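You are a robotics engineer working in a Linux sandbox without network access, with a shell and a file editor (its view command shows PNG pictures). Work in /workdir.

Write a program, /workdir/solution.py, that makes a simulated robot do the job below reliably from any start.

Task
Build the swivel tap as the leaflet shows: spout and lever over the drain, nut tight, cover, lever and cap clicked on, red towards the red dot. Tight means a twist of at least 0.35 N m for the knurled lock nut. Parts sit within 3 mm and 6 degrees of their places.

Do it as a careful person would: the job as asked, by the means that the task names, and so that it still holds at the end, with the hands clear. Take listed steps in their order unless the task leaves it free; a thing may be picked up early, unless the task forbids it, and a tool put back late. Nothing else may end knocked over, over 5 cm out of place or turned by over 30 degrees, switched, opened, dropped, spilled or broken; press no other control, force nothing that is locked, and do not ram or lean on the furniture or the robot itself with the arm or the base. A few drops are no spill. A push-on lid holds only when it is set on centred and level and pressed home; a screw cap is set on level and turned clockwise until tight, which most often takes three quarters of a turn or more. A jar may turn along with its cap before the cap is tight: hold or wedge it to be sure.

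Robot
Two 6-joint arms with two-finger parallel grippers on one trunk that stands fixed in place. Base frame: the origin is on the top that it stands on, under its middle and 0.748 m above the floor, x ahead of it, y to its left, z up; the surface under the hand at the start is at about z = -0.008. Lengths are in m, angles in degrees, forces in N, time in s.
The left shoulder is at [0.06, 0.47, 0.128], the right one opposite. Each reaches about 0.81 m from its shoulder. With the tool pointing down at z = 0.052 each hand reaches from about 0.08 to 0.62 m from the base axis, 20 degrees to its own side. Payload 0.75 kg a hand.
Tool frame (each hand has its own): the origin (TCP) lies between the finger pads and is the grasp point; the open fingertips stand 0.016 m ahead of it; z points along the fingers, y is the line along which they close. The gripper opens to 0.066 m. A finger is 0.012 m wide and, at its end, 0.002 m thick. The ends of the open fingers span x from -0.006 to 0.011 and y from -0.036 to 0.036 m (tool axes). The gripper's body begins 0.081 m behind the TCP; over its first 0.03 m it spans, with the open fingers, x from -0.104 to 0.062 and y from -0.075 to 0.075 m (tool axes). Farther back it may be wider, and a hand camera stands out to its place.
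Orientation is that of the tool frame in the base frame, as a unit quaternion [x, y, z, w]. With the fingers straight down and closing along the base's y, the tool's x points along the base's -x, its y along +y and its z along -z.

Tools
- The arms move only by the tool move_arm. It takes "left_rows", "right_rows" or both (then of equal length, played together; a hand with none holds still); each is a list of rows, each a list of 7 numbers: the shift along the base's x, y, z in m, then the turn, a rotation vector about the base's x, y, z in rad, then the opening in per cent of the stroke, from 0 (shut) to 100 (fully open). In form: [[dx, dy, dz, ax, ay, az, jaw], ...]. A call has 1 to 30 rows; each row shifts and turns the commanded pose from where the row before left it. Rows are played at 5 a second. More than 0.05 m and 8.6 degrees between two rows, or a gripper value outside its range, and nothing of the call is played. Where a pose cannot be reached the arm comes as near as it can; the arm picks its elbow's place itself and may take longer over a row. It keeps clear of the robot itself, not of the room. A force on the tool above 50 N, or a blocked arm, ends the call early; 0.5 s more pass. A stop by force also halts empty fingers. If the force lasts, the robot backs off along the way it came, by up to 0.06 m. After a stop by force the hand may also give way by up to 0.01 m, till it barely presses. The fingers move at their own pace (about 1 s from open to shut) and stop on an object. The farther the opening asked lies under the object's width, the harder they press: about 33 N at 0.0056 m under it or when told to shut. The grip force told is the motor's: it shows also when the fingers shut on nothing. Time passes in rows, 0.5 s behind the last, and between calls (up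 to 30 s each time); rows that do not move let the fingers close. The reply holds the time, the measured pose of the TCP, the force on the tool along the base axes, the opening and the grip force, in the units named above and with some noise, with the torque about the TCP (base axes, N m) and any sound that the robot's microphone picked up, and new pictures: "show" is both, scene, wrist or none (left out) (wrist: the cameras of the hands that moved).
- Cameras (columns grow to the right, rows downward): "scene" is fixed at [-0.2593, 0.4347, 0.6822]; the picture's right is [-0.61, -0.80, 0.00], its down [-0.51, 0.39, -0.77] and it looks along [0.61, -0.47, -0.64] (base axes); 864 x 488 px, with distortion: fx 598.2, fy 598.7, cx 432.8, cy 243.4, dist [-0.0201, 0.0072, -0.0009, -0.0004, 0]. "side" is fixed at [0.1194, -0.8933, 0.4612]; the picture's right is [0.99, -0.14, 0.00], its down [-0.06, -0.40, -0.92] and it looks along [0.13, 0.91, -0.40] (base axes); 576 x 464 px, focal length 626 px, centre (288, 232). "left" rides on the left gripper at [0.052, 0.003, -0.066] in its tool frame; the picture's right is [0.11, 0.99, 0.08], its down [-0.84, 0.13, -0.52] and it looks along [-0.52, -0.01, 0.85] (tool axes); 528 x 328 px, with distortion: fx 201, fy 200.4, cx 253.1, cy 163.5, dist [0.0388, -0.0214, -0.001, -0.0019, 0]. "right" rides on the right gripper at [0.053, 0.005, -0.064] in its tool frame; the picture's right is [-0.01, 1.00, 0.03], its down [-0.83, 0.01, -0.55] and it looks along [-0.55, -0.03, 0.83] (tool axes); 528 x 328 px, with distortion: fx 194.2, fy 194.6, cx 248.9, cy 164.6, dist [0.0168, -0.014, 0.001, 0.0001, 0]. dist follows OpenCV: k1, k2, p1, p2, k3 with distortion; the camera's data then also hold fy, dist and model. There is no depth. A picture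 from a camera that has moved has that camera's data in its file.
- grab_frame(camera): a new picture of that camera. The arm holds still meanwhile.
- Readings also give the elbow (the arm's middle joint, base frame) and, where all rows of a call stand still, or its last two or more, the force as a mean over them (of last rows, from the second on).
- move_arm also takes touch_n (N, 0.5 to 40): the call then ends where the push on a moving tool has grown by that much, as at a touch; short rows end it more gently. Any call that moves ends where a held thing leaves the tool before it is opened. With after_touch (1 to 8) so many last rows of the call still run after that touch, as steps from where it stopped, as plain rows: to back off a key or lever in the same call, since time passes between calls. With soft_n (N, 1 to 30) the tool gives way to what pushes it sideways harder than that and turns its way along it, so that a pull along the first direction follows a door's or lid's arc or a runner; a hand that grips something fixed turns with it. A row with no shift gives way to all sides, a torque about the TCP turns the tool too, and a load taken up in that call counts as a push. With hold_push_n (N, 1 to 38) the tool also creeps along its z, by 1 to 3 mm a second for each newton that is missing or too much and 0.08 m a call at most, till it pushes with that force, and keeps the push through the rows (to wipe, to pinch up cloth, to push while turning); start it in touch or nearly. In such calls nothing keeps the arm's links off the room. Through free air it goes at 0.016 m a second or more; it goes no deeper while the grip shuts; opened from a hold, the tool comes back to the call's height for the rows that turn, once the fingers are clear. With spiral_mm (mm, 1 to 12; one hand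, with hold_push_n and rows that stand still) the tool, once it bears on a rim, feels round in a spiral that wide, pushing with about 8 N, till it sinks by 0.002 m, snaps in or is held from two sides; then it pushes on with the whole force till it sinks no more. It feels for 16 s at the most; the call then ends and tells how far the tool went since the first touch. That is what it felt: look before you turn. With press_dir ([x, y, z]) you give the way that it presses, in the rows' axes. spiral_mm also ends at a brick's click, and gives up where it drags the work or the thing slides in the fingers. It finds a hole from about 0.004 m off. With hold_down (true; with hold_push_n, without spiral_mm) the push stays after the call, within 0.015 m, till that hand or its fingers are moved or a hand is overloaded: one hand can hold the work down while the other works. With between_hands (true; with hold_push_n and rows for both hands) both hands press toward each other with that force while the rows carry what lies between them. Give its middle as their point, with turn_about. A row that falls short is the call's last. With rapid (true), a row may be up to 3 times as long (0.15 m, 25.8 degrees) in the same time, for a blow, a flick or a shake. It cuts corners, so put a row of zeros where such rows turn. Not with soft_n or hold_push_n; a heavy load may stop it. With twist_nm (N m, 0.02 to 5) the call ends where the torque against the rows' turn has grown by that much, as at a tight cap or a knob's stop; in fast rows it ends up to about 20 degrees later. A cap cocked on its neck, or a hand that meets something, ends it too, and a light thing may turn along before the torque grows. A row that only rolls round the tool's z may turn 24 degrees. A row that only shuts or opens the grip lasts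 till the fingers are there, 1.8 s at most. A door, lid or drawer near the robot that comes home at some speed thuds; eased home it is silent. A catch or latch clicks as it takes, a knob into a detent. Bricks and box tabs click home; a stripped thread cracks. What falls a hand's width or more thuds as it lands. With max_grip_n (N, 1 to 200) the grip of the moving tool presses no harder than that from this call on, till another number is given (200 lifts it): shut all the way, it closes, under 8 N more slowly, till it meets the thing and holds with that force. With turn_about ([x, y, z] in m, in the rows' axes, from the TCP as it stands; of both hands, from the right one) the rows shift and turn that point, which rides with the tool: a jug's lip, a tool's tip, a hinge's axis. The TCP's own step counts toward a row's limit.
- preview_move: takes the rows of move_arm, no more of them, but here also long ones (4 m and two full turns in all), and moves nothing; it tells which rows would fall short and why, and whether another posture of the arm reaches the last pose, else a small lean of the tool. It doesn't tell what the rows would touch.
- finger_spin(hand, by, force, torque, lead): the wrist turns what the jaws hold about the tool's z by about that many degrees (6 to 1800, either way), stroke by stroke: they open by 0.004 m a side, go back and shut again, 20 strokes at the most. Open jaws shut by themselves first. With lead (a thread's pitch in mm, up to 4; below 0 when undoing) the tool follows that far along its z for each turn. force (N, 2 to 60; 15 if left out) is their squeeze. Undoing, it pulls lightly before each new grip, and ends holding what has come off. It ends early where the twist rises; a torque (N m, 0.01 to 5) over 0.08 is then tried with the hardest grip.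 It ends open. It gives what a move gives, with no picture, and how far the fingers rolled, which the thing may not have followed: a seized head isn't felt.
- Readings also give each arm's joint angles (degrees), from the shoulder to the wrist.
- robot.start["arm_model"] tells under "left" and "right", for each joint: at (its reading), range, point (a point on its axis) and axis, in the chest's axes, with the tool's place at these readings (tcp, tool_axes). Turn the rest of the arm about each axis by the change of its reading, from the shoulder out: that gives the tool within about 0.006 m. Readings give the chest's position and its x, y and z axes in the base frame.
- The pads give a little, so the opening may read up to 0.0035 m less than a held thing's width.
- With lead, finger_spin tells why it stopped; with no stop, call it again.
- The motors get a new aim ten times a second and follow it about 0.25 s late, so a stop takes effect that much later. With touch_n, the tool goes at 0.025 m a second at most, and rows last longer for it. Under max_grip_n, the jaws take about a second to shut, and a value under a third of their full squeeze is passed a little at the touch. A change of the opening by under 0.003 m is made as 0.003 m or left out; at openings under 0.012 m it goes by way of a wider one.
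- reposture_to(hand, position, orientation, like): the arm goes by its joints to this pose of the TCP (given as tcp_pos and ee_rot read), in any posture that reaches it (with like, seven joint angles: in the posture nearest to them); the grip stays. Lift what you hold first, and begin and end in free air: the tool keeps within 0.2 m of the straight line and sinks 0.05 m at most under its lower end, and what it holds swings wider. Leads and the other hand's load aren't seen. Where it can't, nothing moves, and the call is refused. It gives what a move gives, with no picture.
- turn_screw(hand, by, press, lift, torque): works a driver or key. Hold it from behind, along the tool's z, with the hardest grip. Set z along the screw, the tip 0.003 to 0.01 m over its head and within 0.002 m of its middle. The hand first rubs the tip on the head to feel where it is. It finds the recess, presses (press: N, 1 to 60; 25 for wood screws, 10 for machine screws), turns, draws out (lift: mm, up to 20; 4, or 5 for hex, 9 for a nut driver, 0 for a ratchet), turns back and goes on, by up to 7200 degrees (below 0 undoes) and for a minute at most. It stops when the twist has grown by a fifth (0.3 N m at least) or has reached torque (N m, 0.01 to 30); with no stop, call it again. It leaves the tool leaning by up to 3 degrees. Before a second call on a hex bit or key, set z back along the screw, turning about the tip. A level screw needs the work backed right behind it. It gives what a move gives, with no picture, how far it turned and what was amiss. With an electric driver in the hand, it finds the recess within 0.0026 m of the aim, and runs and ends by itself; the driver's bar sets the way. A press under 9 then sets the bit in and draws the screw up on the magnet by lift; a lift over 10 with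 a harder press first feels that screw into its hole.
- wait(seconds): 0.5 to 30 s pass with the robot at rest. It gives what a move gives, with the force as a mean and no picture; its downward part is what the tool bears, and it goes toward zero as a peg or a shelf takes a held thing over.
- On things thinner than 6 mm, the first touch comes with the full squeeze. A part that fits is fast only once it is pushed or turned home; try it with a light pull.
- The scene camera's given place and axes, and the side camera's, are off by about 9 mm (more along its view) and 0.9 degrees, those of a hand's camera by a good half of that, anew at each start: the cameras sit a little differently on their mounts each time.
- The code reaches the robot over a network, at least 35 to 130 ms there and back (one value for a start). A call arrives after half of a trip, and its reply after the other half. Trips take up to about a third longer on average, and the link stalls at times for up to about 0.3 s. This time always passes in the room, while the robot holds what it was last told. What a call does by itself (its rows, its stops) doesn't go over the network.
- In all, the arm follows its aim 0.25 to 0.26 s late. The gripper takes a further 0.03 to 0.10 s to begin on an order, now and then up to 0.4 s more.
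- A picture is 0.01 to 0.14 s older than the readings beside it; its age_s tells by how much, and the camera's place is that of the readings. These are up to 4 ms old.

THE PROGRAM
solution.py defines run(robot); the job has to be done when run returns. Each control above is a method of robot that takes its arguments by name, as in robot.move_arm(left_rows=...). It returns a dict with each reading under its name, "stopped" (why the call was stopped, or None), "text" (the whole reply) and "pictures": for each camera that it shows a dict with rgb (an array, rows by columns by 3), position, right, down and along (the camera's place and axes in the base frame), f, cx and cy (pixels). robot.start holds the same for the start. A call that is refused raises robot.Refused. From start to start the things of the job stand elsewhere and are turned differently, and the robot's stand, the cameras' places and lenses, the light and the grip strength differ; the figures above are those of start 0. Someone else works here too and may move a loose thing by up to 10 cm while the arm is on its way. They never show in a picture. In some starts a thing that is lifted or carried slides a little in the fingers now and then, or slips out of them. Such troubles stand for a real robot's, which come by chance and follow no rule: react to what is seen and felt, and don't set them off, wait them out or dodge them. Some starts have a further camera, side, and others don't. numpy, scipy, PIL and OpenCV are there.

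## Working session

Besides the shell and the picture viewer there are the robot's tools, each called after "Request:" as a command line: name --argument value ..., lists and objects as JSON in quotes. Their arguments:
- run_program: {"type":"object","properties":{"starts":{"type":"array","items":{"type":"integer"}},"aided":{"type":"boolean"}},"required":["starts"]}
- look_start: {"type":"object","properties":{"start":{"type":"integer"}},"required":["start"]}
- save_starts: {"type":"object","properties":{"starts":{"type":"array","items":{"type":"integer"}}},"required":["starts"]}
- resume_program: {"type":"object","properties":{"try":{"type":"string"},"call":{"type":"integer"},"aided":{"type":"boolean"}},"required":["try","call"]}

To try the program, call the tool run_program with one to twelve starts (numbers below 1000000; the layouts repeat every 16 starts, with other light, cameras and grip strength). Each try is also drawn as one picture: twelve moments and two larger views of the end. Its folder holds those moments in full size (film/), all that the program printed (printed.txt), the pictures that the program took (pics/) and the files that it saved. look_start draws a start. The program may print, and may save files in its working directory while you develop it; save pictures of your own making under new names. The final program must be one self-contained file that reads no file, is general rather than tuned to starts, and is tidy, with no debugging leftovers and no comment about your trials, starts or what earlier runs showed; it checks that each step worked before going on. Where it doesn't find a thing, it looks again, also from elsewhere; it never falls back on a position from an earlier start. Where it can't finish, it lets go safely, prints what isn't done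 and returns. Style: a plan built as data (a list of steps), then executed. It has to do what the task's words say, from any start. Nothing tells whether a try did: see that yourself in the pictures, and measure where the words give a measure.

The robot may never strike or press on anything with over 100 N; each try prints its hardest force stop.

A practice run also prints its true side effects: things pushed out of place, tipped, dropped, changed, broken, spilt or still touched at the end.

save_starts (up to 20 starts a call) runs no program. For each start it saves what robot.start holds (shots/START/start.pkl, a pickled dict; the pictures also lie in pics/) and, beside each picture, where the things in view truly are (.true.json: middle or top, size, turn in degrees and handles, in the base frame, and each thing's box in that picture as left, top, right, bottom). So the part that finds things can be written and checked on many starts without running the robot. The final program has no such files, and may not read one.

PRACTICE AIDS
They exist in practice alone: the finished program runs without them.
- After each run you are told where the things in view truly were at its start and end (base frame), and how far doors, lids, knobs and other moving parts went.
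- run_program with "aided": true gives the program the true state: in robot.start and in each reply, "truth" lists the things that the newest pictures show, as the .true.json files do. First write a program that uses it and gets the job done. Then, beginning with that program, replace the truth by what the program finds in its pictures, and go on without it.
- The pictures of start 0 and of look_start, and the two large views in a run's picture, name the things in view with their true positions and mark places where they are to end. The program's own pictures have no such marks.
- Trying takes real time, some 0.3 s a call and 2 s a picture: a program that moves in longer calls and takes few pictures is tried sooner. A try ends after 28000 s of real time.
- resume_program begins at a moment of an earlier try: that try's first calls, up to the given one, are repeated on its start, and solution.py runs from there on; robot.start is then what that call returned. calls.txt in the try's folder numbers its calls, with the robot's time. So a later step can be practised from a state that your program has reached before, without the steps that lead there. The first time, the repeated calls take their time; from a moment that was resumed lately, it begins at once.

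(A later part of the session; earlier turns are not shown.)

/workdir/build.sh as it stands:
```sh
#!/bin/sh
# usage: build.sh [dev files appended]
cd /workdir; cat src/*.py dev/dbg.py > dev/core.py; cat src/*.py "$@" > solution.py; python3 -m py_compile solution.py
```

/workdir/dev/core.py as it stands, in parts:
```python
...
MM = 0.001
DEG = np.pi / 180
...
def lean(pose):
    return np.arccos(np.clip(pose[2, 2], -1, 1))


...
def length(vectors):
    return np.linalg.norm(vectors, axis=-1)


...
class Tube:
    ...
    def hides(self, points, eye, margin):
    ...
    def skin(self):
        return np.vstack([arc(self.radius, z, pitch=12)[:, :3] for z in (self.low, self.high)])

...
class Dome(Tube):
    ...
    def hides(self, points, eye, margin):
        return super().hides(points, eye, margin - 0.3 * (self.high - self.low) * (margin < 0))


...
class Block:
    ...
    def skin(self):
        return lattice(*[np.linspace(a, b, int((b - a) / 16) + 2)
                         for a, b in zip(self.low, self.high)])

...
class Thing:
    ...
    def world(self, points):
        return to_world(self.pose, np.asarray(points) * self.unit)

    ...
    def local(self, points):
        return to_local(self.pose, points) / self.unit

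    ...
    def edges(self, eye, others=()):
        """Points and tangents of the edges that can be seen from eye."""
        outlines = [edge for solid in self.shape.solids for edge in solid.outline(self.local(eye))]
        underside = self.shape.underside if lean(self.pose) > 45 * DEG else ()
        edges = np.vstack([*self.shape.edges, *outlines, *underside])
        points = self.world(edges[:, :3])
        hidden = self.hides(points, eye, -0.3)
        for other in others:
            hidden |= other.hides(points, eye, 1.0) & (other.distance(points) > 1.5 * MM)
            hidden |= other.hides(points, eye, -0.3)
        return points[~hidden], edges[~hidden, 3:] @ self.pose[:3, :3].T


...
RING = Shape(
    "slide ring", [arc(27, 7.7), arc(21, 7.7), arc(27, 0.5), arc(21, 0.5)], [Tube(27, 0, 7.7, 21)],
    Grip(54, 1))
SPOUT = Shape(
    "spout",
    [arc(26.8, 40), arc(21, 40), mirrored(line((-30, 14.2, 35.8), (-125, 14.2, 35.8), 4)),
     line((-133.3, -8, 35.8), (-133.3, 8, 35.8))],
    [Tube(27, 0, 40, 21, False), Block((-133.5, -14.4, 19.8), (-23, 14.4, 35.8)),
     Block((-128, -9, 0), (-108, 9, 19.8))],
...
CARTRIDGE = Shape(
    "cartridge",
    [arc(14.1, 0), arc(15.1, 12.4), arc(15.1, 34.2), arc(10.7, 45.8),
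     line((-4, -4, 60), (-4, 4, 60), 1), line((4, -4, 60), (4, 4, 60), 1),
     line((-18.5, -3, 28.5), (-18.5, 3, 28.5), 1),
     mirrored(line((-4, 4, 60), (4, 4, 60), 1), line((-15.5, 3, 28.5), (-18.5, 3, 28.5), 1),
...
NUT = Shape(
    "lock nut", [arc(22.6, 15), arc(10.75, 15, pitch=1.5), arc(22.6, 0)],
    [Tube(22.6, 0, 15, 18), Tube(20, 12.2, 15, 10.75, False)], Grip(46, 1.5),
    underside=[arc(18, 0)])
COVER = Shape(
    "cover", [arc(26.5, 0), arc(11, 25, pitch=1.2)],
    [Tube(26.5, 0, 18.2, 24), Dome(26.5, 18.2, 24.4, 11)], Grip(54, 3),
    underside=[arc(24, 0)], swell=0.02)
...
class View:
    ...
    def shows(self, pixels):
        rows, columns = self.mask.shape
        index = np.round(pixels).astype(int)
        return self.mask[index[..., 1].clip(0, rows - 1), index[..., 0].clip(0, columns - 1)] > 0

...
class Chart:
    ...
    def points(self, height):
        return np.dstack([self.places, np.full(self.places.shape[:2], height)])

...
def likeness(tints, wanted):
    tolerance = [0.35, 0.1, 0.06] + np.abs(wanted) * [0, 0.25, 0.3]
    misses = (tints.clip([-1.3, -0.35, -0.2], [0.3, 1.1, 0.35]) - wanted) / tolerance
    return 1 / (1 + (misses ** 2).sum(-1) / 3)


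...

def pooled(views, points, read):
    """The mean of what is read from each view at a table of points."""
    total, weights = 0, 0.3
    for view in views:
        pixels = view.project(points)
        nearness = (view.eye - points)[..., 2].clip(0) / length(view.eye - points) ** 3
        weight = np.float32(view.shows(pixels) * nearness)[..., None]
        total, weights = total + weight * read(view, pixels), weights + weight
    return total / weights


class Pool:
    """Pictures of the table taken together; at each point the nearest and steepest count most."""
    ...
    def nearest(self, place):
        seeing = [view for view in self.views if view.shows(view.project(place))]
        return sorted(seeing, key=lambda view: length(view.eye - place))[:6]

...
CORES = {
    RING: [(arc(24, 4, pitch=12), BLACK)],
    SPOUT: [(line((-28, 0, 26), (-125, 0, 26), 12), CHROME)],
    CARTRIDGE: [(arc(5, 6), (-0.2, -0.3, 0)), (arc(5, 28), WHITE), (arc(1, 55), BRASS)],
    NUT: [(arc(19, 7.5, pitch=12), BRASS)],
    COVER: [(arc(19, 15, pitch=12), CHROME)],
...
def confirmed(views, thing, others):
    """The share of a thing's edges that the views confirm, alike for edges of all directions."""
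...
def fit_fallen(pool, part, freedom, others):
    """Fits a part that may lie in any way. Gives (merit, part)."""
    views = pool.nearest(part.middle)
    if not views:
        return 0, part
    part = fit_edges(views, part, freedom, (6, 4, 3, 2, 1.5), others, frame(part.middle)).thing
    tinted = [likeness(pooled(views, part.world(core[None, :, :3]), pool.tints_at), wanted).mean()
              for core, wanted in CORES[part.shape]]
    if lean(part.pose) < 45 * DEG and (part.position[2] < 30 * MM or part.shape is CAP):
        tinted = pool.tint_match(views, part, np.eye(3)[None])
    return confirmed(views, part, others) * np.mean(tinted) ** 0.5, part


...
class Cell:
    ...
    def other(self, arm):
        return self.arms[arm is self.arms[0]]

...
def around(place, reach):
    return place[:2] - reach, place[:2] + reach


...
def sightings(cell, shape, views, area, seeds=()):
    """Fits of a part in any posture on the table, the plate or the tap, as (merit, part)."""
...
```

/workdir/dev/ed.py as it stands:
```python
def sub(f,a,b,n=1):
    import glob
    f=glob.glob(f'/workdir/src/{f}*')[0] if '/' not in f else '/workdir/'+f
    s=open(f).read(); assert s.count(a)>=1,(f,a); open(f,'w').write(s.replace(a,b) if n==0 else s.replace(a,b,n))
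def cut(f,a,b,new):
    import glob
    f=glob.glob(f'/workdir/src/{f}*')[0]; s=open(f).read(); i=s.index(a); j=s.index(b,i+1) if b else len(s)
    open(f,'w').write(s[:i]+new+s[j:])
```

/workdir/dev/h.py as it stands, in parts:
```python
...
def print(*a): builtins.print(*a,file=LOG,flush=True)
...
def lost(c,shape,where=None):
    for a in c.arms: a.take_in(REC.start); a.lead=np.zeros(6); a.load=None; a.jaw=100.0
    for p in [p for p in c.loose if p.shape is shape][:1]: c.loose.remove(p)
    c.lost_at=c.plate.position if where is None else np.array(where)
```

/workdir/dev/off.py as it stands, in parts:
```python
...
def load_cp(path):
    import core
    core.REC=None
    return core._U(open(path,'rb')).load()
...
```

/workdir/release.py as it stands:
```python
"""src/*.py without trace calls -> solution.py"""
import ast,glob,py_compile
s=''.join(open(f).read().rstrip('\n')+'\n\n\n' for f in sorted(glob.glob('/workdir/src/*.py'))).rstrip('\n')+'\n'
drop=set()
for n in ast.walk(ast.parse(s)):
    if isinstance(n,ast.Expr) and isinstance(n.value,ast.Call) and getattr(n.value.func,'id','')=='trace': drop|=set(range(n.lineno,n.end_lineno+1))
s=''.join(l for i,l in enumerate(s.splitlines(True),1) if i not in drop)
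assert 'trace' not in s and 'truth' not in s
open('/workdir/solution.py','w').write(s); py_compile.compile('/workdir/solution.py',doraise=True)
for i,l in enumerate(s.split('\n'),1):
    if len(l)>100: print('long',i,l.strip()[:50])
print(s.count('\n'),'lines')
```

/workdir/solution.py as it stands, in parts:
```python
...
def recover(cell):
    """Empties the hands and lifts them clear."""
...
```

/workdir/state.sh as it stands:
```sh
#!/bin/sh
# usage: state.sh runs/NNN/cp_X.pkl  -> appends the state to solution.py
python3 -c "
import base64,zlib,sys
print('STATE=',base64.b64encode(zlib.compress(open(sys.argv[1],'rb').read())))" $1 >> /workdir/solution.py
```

```bash
cd /workdir/dev && cat > e93.py <<'EOF'
from ed import sub, cut
sub('57','''def pooled(views, points, read):
    """The mean of what is read from each view at a table of points."""''','''def pooled(views, points, read, others=()):
    """The mean of what is read at a table of points from each view in which no thing hides them."""''')
sub('57','''        weight = np.float32(view.shows(pixels) * nearness)[..., None]
''','''        for other in others:
            nearness *= ~other.hides(points.reshape(-1, 3), view.eye, -0.3).reshape(nearness.shape)
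        weight = np.float32(view.shows(pixels) * nearness)[..., None]
''')
sub('58','''    tinted = [likeness(pooled(views, part.world(core[None, :, :3]), pool.tints_at), wanted).mean()
              for core, wanted in CORES[part.shape]]
''','''    cores = [(part.world(core[None, :, :3]), wanted) for core, wanted in CORES[part.shape]]
    tinted = [likeness(pooled(views, core, pool.tints_at, others), wanted).mean()
              for core, wanted in cores]
''')
EOF
PYTHONPATH=. python3 e93.py; cd ..; ./build.sh dev/dbg.py dev/h.py; cd dev; cat > t88.py <<'EOF'
from off import *
import core
from core import *
core.trace=lambda *a:None
NEXT=[RING,SPOUT,RING,CARTRIDGE,NUT,COVER]
def tint(pool,p,oth):
    v=pool.nearest(p.middle)
    return np.mean([likeness(pooled(v,p.world(c[None,:,:3]),pool.tints_at,oth),w).mean() for c,w in CORES[p.shape]])
for run_ in sys.argv[1:]:
  for f in sorted(glob.glob(f'../runs/{run_}/drop_*.pkl'),key=lambda f:int(f.split('_')[-1][:-4])):
    for pos in (1,0):
        cell,(shape,mode,place,views,t),n,_=load_cp(f)
        if mode!='probe' or pos and not cell.built: continue
        k=len(cell.built)-pos; shape=NEXT[k]
        if pos: cell.built.pop()
        cell.loose=[p for p in cell.loose if p.shape is not shape or length(p.position-cell.plate.position)<0.2]
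        size=length(shape.skin()-shape.skin().mean(0)).max()*MM
        F=sightings(cell,shape,views,around(place,0.05+size))
        m,b=F[0]; pool=Pool(views)
        print(run_[-3:],k,shape.name[-5:],'POS' if pos else 'neg','%.2f'%m,'conf %.2f tint %.2f->%.2f'%(confirmed(pool.nearest(b.middle),b,cell.things),tint(pool,b,()),tint(pool,b,cell.things)),cell.plate.local(b.position).round(0),'lean %.0f'%(lean(b.pose)/DEG),flush=True)
EOF
export OMP_NUM_THREADS=1 OPENBLAS_NUM_THREADS=1
(timeout 560 python3 t88.py 070_start512 070_start513 070_start514 > /tmp/a.txt 2>&1 &
timeout 560 python3 t88.py 070_start515 070_start516 070_start518 > /tmp/b.txt 2>&1; wait); cat /tmp/a.txt /tmp/b.txt | sort -k2,2 -k4,4 -s
```

```text
                                                                                                                                                    ~~~~^^^^^^^^^^^
                    ~~~~~~~~^^^^^^^^^^^^^^^^^^^^^^^^^^^^^^^^^^^^^^^^^^^^^^^^^^^^^
              ^^^^^^^^^^
                                                                                                                                                    ~~~~^^^^^^^^^^^
                    ~~~~~~~~^^^^^^^^^^^^^^^^^^^^^^^^^^^^^^^^^^^^^^^^^^^^^^^^^^^^^
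              ^^^^^^^^^^
  File "/workdir/dev/core.py", line 1042, in likeness
  File "/workdir/dev/core.py", line 1042, in likeness
  File "/workdir/dev/t88.py", line 20, in <module>
  File "/workdir/dev/t88.py", line 20, in <module>
  File "/workdir/dev/t88.py", line 8, in tint
  File "/workdir/dev/t88.py", line 8, in tint
AttributeError: 'float' object has no attribute 'clip'
AttributeError: 'float' object has no attribute 'clip'
Traceback (most recent call last):
Traceback (most recent call last):
512 0  ring POS 0.40 conf 0.63 tint 0.19->0.44 [-0.  0. 33.] lean 1
515 0  ring POS 0.46 conf 0.70 tint 0.27->0.53 [-0. -1. 35.] lean 4
516 0  ring POS 0.42 conf 0.65 tint 0.28->0.49 [ 0. -0. 35.] lean 4
518 0  ring POS 0.39 conf 0.64 tint 0.26->0.44 [-1.  0. 33.] lean 6
512 0  ring neg 0.20 conf 0.46 tint 0.10->0.23 [-1.  1. 40.] lean 9
515 0  ring neg 0.22 conf 0.39 tint 0.15->0.37 [-1. -0. 42.] lean 3
516 0  ring neg 0.27 conf 0.39 tint 0.21->0.35 [-0. -1. 34.] lean 8
518 0  ring neg 0.21 conf 0.41 tint 0.14->0.32 [-0.  0. 43.] lean 1
512 1 spout POS 0.59 conf 0.77 tint 0.51->0.51 [ 2.  2. 43.] lean 4
515 1 spout POS 0.58 conf 0.74 tint 0.64->0.64 [ 1. -0. 43.] lean 3
516 1 spout POS 0.40 conf 0.67 tint 0.42->0.42 [ 3.  3. 41.] lean 4
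518 1 spout POS 0.50 conf 0.68 tint 0.63->0.63 [ 1.  2. 42.] lean 3
512 1 spout neg 0.16 conf 0.24 tint 0.82->0.82 [134.  37.   6.] lean 10
515 1 spout neg 0.15 conf 0.15 tint 0.53->0.53 [-7. -5. 61.] lean 12
516 1 spout neg 0.16 conf 0.27 tint 0.42->0.42 [ -64. -143.   30.] lean 175
518 1 spout neg 0.20 conf 0.27 tint 0.85->0.85 [145.  40. -10.] lean 0
512 2  ring POS 0.46 conf 0.74 tint 0.39->0.46 [-1.  0. 83.] lean 1
515 2  ring POS 0.47 conf 0.68 tint 0.48->0.56 [-1.  0. 82.] lean 0
516 2  ring POS 0.38 conf 0.60 tint 0.43->0.47 [-1.  1. 83.] lean 2
518 2  ring POS 0.35 conf 0.64 tint 0.40->0.36 [ 1. -0. 82.] lean 6
512 2  ring neg 0.15 conf 0.31 tint 0.33->0.33 [ 0.  0. 91.] lean 16
515 2  ring neg 0.14 conf 0.24 tint 0.29->0.33 [ 1. -6. 93.] lean 5
516 2  ring neg 0.17 conf 0.24 tint 0.39->0.42 [ 17.  81. -10.] lean 0
518 2  ring neg 0.12 conf 0.32 tint 0.35->0.28 [-54.   7.  27.] lean 93
512 3 ridge POS 0.49 conf 0.67 tint 0.52->0.64 [-0. -1. 73.] lean 2
515 3 ridge POS 0.52 conf 0.73 tint 0.48->0.60 [-1. -1. 71.] lean 1
516 3 ridge POS 0.44 conf 0.64 tint 0.44->0.56 [-2.  0. 73.] lean 2
518 3 ridge POS 0.39 conf 0.56 tint 0.45->0.57 [ 0. -0. 74.] lean 1
512 3 ridge neg 0.14 conf 0.15 tint 0.33->0.36 [-1. 14. 95.] lean 1
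515 3 ridge neg 0.12 conf 0.27 tint 0.17->0.35 [34. -4. -6.] lean 7
516 3 ridge neg 0.15 conf 0.24 tint 0.31->0.46 [-1. -1. 78.] lean 1
518 3 ridge neg 0.15 conf 0.33 tint 0.36->0.45 [-44.   0.  63.] lean 176
515 4 k nut neg 0.11 conf 0.08 tint 0.31->0.25 [27. -1.  5.] lean 14
515 4 k nut POS 0.56 conf 0.53 tint 0.43->0.43 [ -2.  -0. 102.] lean 4
516 4 k nut neg 0.15 conf 0.33 tint 0.55->0.35 [-1. -3. 85.] lean 6
516 4 k nut POS 0.46 conf 0.61 tint 0.70->0.70 [ -2.   2. 100.] lean 7
518 4 k nut neg 0.16 conf 0.51 tint 0.43->0.21 [-61.  12.  23.] lean 86
515 5 cover neg 0.14 conf 0.24 tint 0.69->0.69 [ 18. -35.  29.] lean 95
516 5 cover neg 0.10 conf 0.23 tint 0.64->0.64 [ 1. 48. 10.] lean 58
    misses = (tints.clip([-1.3, -0.35, -0.2], [0.3, 1.1, 0.35]) - wanted) / tolerance
    misses = (tints.clip([-1.3, -0.35, -0.2], [0.3, 1.1, 0.35]) - wanted) / tolerance
    print(run_[-3:],k,shape.name[-5:],'POS' if pos else 'neg','%.2f'%m,'conf %.2f tint %.2f->%.2f'%(confirmed(pool.nearest(b.middle),b,cell.things),tint(pool,b,()),tint(pool,b,cell.things)),cell.plate.local(b.position).round(0),'lean %.0f'%(lean(b.pose)/DEG),flush=True)
    print(run_[-3:],k,shape.name[-5:],'POS' if pos else 'neg','%.2f'%m,'conf %.2f tint %.2f->%.2f'%(confirmed(pool.nearest(b.middle),b,cell.things),tint(pool,b,()),tint(pool,b,cell.things)),cell.plate.local(b.position).round(0),'lean %.0f'%(lean(b.pose)/DEG),flush=True)
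    return np.mean([likeness(pooled(v,p.world(c[None,:,:3]),pool.tints_at,oth),w).mean() for c,w in CORES[p.shape]])
    return np.mean([likeness(pooled(v,p.world(c[None,:,:3]),pool.tints_at,oth),w).mean() for c,w in CORES[p.shape]])
```

```bash
cd /workdir && ./build.sh dev/dbg.py dev/h.py && ./state.sh runs/063_start511/cp_114.pkl && cat >> solution.py <<'EOF'
def after(c):
    lost(c,None); c.built.pop()
def forget(c):
    c.built.pop(); c.lost_at=c.plate.position; recover(c)
PLAN=PLAN[:3]+[("forget",forget),PLAN[2],PLAN[3],("forget",forget),PLAN[3]]
FIRST=1
EOF
```

```text
(no output)
```

Request:
resume_program --try "063_start511" --call 114 --aided true

```text
start 511: the program ran to its end; ended at 1206 s after 352 calls; force stops 0; side effects: none; picture: runs/071_start511/film.png
truly, at the start (base frame, m): slide ring middle [0.34, 0.222, -0.004], turned 51.0 degrees; chrome spout middle [0.433, -0.168, 0.013], turned -64.0 degrees; slide ring middle [0.096, 0.203, -0.004], turned -16.0 degrees; tap cartridge middle [0.374, -0.08, 0.024], turned -133.0 degrees; knurled lock nut middle [0.302, -0.302, 0.0], turned 36.0 degrees; dome cover middle [0.235, -0.191, 0.005], turned 170.0 degrees; tap lever middle [0.291, 0.392, 0.007], turned -19.0 degrees; index cap middle [0.031, -0.157, -0.003], turned 87.0 degrees; plumbing toolbox lid middle [0.491, 0.578, 0.162], turned to -0.0 degrees (shut 0.0, open 105.0); plumbing toolbox middle [0.492, 0.578, 0.055], turned -79.0 degrees; leaflet middle [0.567, 0.141, 0.125], turned -80.0 degrees
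truly, at the end (base frame, m): slide ring middle [0.291, 0.068, 0.095], turned -2.0 degrees; chrome spout middle [0.235, 0.06, 0.068], turned -82.0 degrees; slide ring middle [0.292, 0.068, 0.044], turned 98.0 degrees; tap cartridge middle [0.374, -0.08, 0.024], turned -133.0 degrees; knurled lock nut middle [0.302, -0.302, 0.0], turned 36.0 degrees; dome cover middle [0.235, -0.191, 0.005], turned 170.0 degrees; tap lever middle [0.291, 0.392, 0.007], turned -19.0 degrees; index cap middle [0.031, -0.157, -0.003], turned 87.0 degrees; leaflet middle [0.567, 0.141, 0.125], turned -80.0 degrees
truly, parts that move: plumbing toolbox lid turns from 0 (shut) to 105 (open) degrees: -0 at the start, -0 to -0 on the way, -0 at the end
TROUBLE 194 no arm can bring the spout from where it lies
calls 465 t 777
   TRUE ring z37.7, spout z42.4 a-1 t2, ring z85.9 t2
```

```bash
cd /workdir && grep -E "guess|close |uncover|DONE|TROUBLE|==|home|SEAT|measure|closed|load " runs/071_start511/log.txt | cut -c1-170 | head -70
```

```text
[121] guess 0.357 [0.2895 0.068  0.0452] 6.21
[129] close 0.304 [0.2908 0.0682 0.0389] 3.64 true-est [ 0. -0.  0.] yaw -0 tilt 0
[129] guess 0.35 [0.2902 0.0676 0.1016] 0
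[138] close 0.34 [0.2902 0.0673 0.0378] 3.21 true-est [1. 1. 1.] yaw -0 tilt 0
[138] guess 0.248 [0.338  0.2118 0.0052] 23.1
[145] close 0.34 [0.2902 0.0673 0.0378] 3.21 true-est [1. 1. 1.] yaw -0 tilt 0
[145] == slide ring left 5.76 True 0
[147] measure slide ring [-0.6 0.6 -3.3 | -0.0 0.0 -0.0] 0.80/92 lean 0.0 true-est [1. 0. 5.] yaw -0 tilt 0
[149] measure slide ring [0.8 -1.3 -3.1 | -0.0 0.0 -0.0] 0.81/93 lean 0.0 true-est [1. 0. 4.] yaw -0 tilt 0
[159] closed [0.3 -0.1 -0.2 | -0.1 -0.1 -0.0] l w54.0 g33 F[ 1. -2.  1.]
[161] load slide ring [0.3 -1.9 0.3 | 0.0 0.0 0.0] 0.67/79 lean 0.5 true-est [ 2. -1.  2.] yaw -0 tilt 0 l w54.0 g33 F[ 0. -2. -1.]
[165] load slide ring [0.1 -0.1 -1.2 | -0.0 -0.0 0.0] 0.64/243 lean 0.7 true-est [1. 1. 2.] yaw -0 tilt 1 l w54.0 g33 F[ 3. -4.  2.]
[189] load slide ring [-0.4 0.0 -0.1 | -0.0 0.0 -0.0] 0.72/134 lean 0.2 true-est [2. 0. 2.] yaw -0 tilt 0 l w54.0 g33 F[ 2. -5.  2.]
[189] home? [-0.1 0.0 -0.2 | -0.2 -0.1 -0.1] False
[193] SEAT slide ring [-0.1 0.2 -0.5 | -0.0 0.0 0.0] 0.70/213 lean 0.0 true-est [2. 0. 2.] yaw -0 tilt 0
DONE slide the first ring onto the body 193 148
TROUBLE 194 no arm can bring the spout from where it lies
[208] guess 0.35 [0.2199 0.0559 0.1197] 0
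[218] close 0.172 [ 0.0598  0.0122 -0.0114] 0 true-est [ 425. -155.    3.] yaw 64 tilt 0
[244] guess 0.461 [ 0.4194 -0.175   0.0107] 0.809
[254] close 0.512 [ 0.4825 -0.1419 -0.0096] 1.61 true-est [ 2. -1.  2.] yaw -1 tilt 0
[254] == spout right 5.4 True -10
[256] measure spout [0.6 -1.2 1.5 | 0.0 0.0 -0.1] 0.83/149 lean 0.0 true-est [1. 0. 2.] yaw -1 tilt 0
[258] measure spout [-0.9 -0.2 1.3 | 0.0 0.0 -1.1] 0.79/150 lean 0.0 true-est [ 1. -0.  2.] yaw 0 tilt 0
[261] closed [1.3 0.9 -0.5 | 0.2 -0.4 0.1] r w33.0 g33 F[4. 4. 2.]
[263] load spout [-1.4 -0.4 2.6 | 0.1 -0.2 0.1] 0.84/99 lean 1.2 true-est [ 2. -0.  1.] yaw 0 tilt 1 r w33.0 g33 F[ 0. -1. -4.]
[268] load spout [0.6 0.0 -0.1 | 0.1 -0.3 0.5] 0.58/229 lean 0.8 true-est [ 1.  0. -1.] yaw -0 tilt 1 r w33.0 g33 F[-1. -2. -2.]
[295] load spout [-0.3 -0.1 0.3 | -0.0 -0.1 0.3] 0.63/142 lean 0.3 true-est [ 3.  1. -0.] yaw 0 tilt 1 r w33.0 g33 F[-1. -2. -5.]
[295] home? [-0.4 -0.8 -0.6 | 0.3 -0.1 0.2] False
[299] SEAT spout [-0.6 -0.5 -1.0 | 0.0 -0.0 -0.3] 0.57/230 lean 0.0 true-est [ 3.  1. -1.] yaw 1 tilt 2
DONE slide the spout on, over the drain 299 480
DONE forget 306 485
[315] guess 0.519 [0.2191 0.0556 0.0654] 3.25
[326] close 0.441 [0.2891 0.0664 0.0434] 0.505 true-est [3. 2. 1.] yaw 2 tilt 2
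[326] == spout left 1.54 True -10
[329] measure spout [-0.3 -0.2 0.0 | 0.0 -0.0 1.1] 0.62/116 lean 0.0 true-est [4. 2. 1.] yaw 1 tilt 2
[331] measure spout [0.3 0.1 -0.2 | 0.0 -0.0 0.1] 0.58/116 lean 0.0 true-est [3. 2. 1.] yaw 0 tilt 2
[336] closed [0.1 -0.7 -0.2 | -0.0 -0.0 -0.1] l w33.3 g33 F[ 1. -3. -0.]
[338] load spout [0.0 0.6 -0.7 | 0.0 -0.1 0.6] 0.74/72 lean 0.7 true-est [3. 1. 2.] yaw 0 tilt 2 l w33.0 g33 F[ 1. -2. -4.]
[343] load spout [0.6 0.5 -0.2 | 0.1 -0.2 0.1] 0.64/244 lean 0.4 true-est [ 1. -0.  0.] yaw 0 tilt 1 l w33.0 g33 F[-2.  3. -4.]
[365] load spout [1.4 -0.1 -1.1 | 0.0 -0.2 -0.2] 0.61/151 lean 0.2 true-est [ 1. -2.  0.] yaw -1 tilt 2 l w33.0 g32 F[ 1. -4. -0.]
[365] home? [0.6 0.9 -2.2 | 0.2 -0.0 -0.3] False
[369] SEAT spout [1.3 0.4 -2.4 | 0.0 -0.0 0.2] 0.58/218 lean 0.0 true-est [ 0. -1.  1.] yaw -1 tilt 2
DONE slide the spout on, over the drain 369 635
[370] == slide ring left 0.812 True 0
[374] measure slide ring [-0.7 0.0 -0.1 | 0.0 -0.0 -0.0] 0.85/182 lean 0.0 true-est [ 1. -1.  4.] yaw 0 tilt 0
[376] measure slide ring [-0.2 0.6 -0.2 | 0.0 0.0 0.0] 0.84/180 lean 0.0 true-est [ 1. -1.  4.] yaw 0 tilt 0
[383] closed [0.1 0.5 -0.3 | 0.0 0.0 -0.1] l w54.9 g33 F[ 0. -0.  2.]
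[385] load slide ring [-0.2 1.4 -1.7 | 0.0 0.0 -0.0] 0.71/163 lean 0.1 true-est [ 1. -1.  3.] yaw 0 tilt 0 l w54.9 g33 F[-1. -2.  0.]
[389] load slide ring [0.1 0.1 -0.1 | -0.0 0.0 -0.0] 0.67/298 lean 0.3 true-est [ 1. -1.  2.] yaw 0 tilt 0 l w54.9 g33 F[-3.  4. -1.]
[403] load slide ring [0.2 0.1 0.6 | 0.0 0.1 -0.0] 0.62/172 lean 0.1 true-est [ 1. -1.  2.] yaw 0 tilt 0 l w54.6 g32 F[1. 0. 2.]
[403] home? [1.2 0.3 -0.4 | -0.1 0.1 -0.0] False
[407] SEAT slide ring [-0.5 0.6 0.0 | -0.0 -0.0 -0.0] 0.65/243 lean 0.0 true-est [ 1. -0.  2.] yaw 0 tilt 2
DONE slide the second ring on 407 681
DONE forget 414 686
[423] guess 0.39 [0.2893 0.0679 0.0912] 5.94
[431] close 0.374 [0.2902 0.0676 0.0877] 5.37 true-est [1. 0. 2.] yaw 0 tilt 2
[431] == slide ring left 3.92 True 0
[433] measure slide ring [-0.4 -0.4 -0.4 | -0.0 -0.0 -0.0] 0.70/125 lean 0.0 true-est [1. 1. 3.] yaw 0 tilt 2
[435] measure slide ring [0.6 -0.4 -0.4 | -0.0 -0.0 0.0] 0.68/92 lean 0.0 true-est [1. 1. 3.] yaw 0 tilt 2
[439] closed [-0.5 0.9 -0.5 | 0.1 0.3 -0.0] l w55.5 g32 F[-1.  1. -1.]
[441] load slide ring [0.0 0.8 0.9 | 0.0 -0.0 0.0] 0.69/161 lean 0.4 true-est [0. 0. 1.] yaw 0 tilt 2 l w55.5 g33 F[-1. -0. -2.]
[446] load slide ring [-0.2 0.1 0.3 | 0.0 -0.0 0.0] 0.62/295 lean 0.1 true-est [1. 0. 1.] yaw 0 tilt 2 l w55.5 g33 F[ 1.  0. -0.]
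[460] load slide ring [-0.2 -0.3 0.2 | 0.0 -0.0 -0.0] 0.64/173 lean 0.1 true-est [1. 0. 2.] yaw 0 tilt 1 l w55.5 g33 F[ 2. -3.  2.]
[460] home? [-0.5 -0.0 0.3 | -0.1 -0.1 -0.0] False
[464] SEAT slide ring [-0.7 0.0 0.3 | -0.0 -0.0 -0.0] 0.57/244 lean 0.0 true-est [1. 0. 2.] yaw 0 tilt 2
DONE slide the second ring on 464 776
```

```bash
cd /workdir && grep "stock spout" runs/063_start511/log.txt | cut -c1-120; python3 release.py; cp solution.py release_072.py; cp -r src src_072; wc -l solution.py; grep -n "trace\|truth" solution.py | head; python3 -m pyflakes solution.py 2>&1 | head
```

```text
[66] stock spout 0.561 true-est [ 443. -740.    3.] yaw 28 tilt 0
2530 lines
2530 solution.py
python3.13: No module named pyflakes
```

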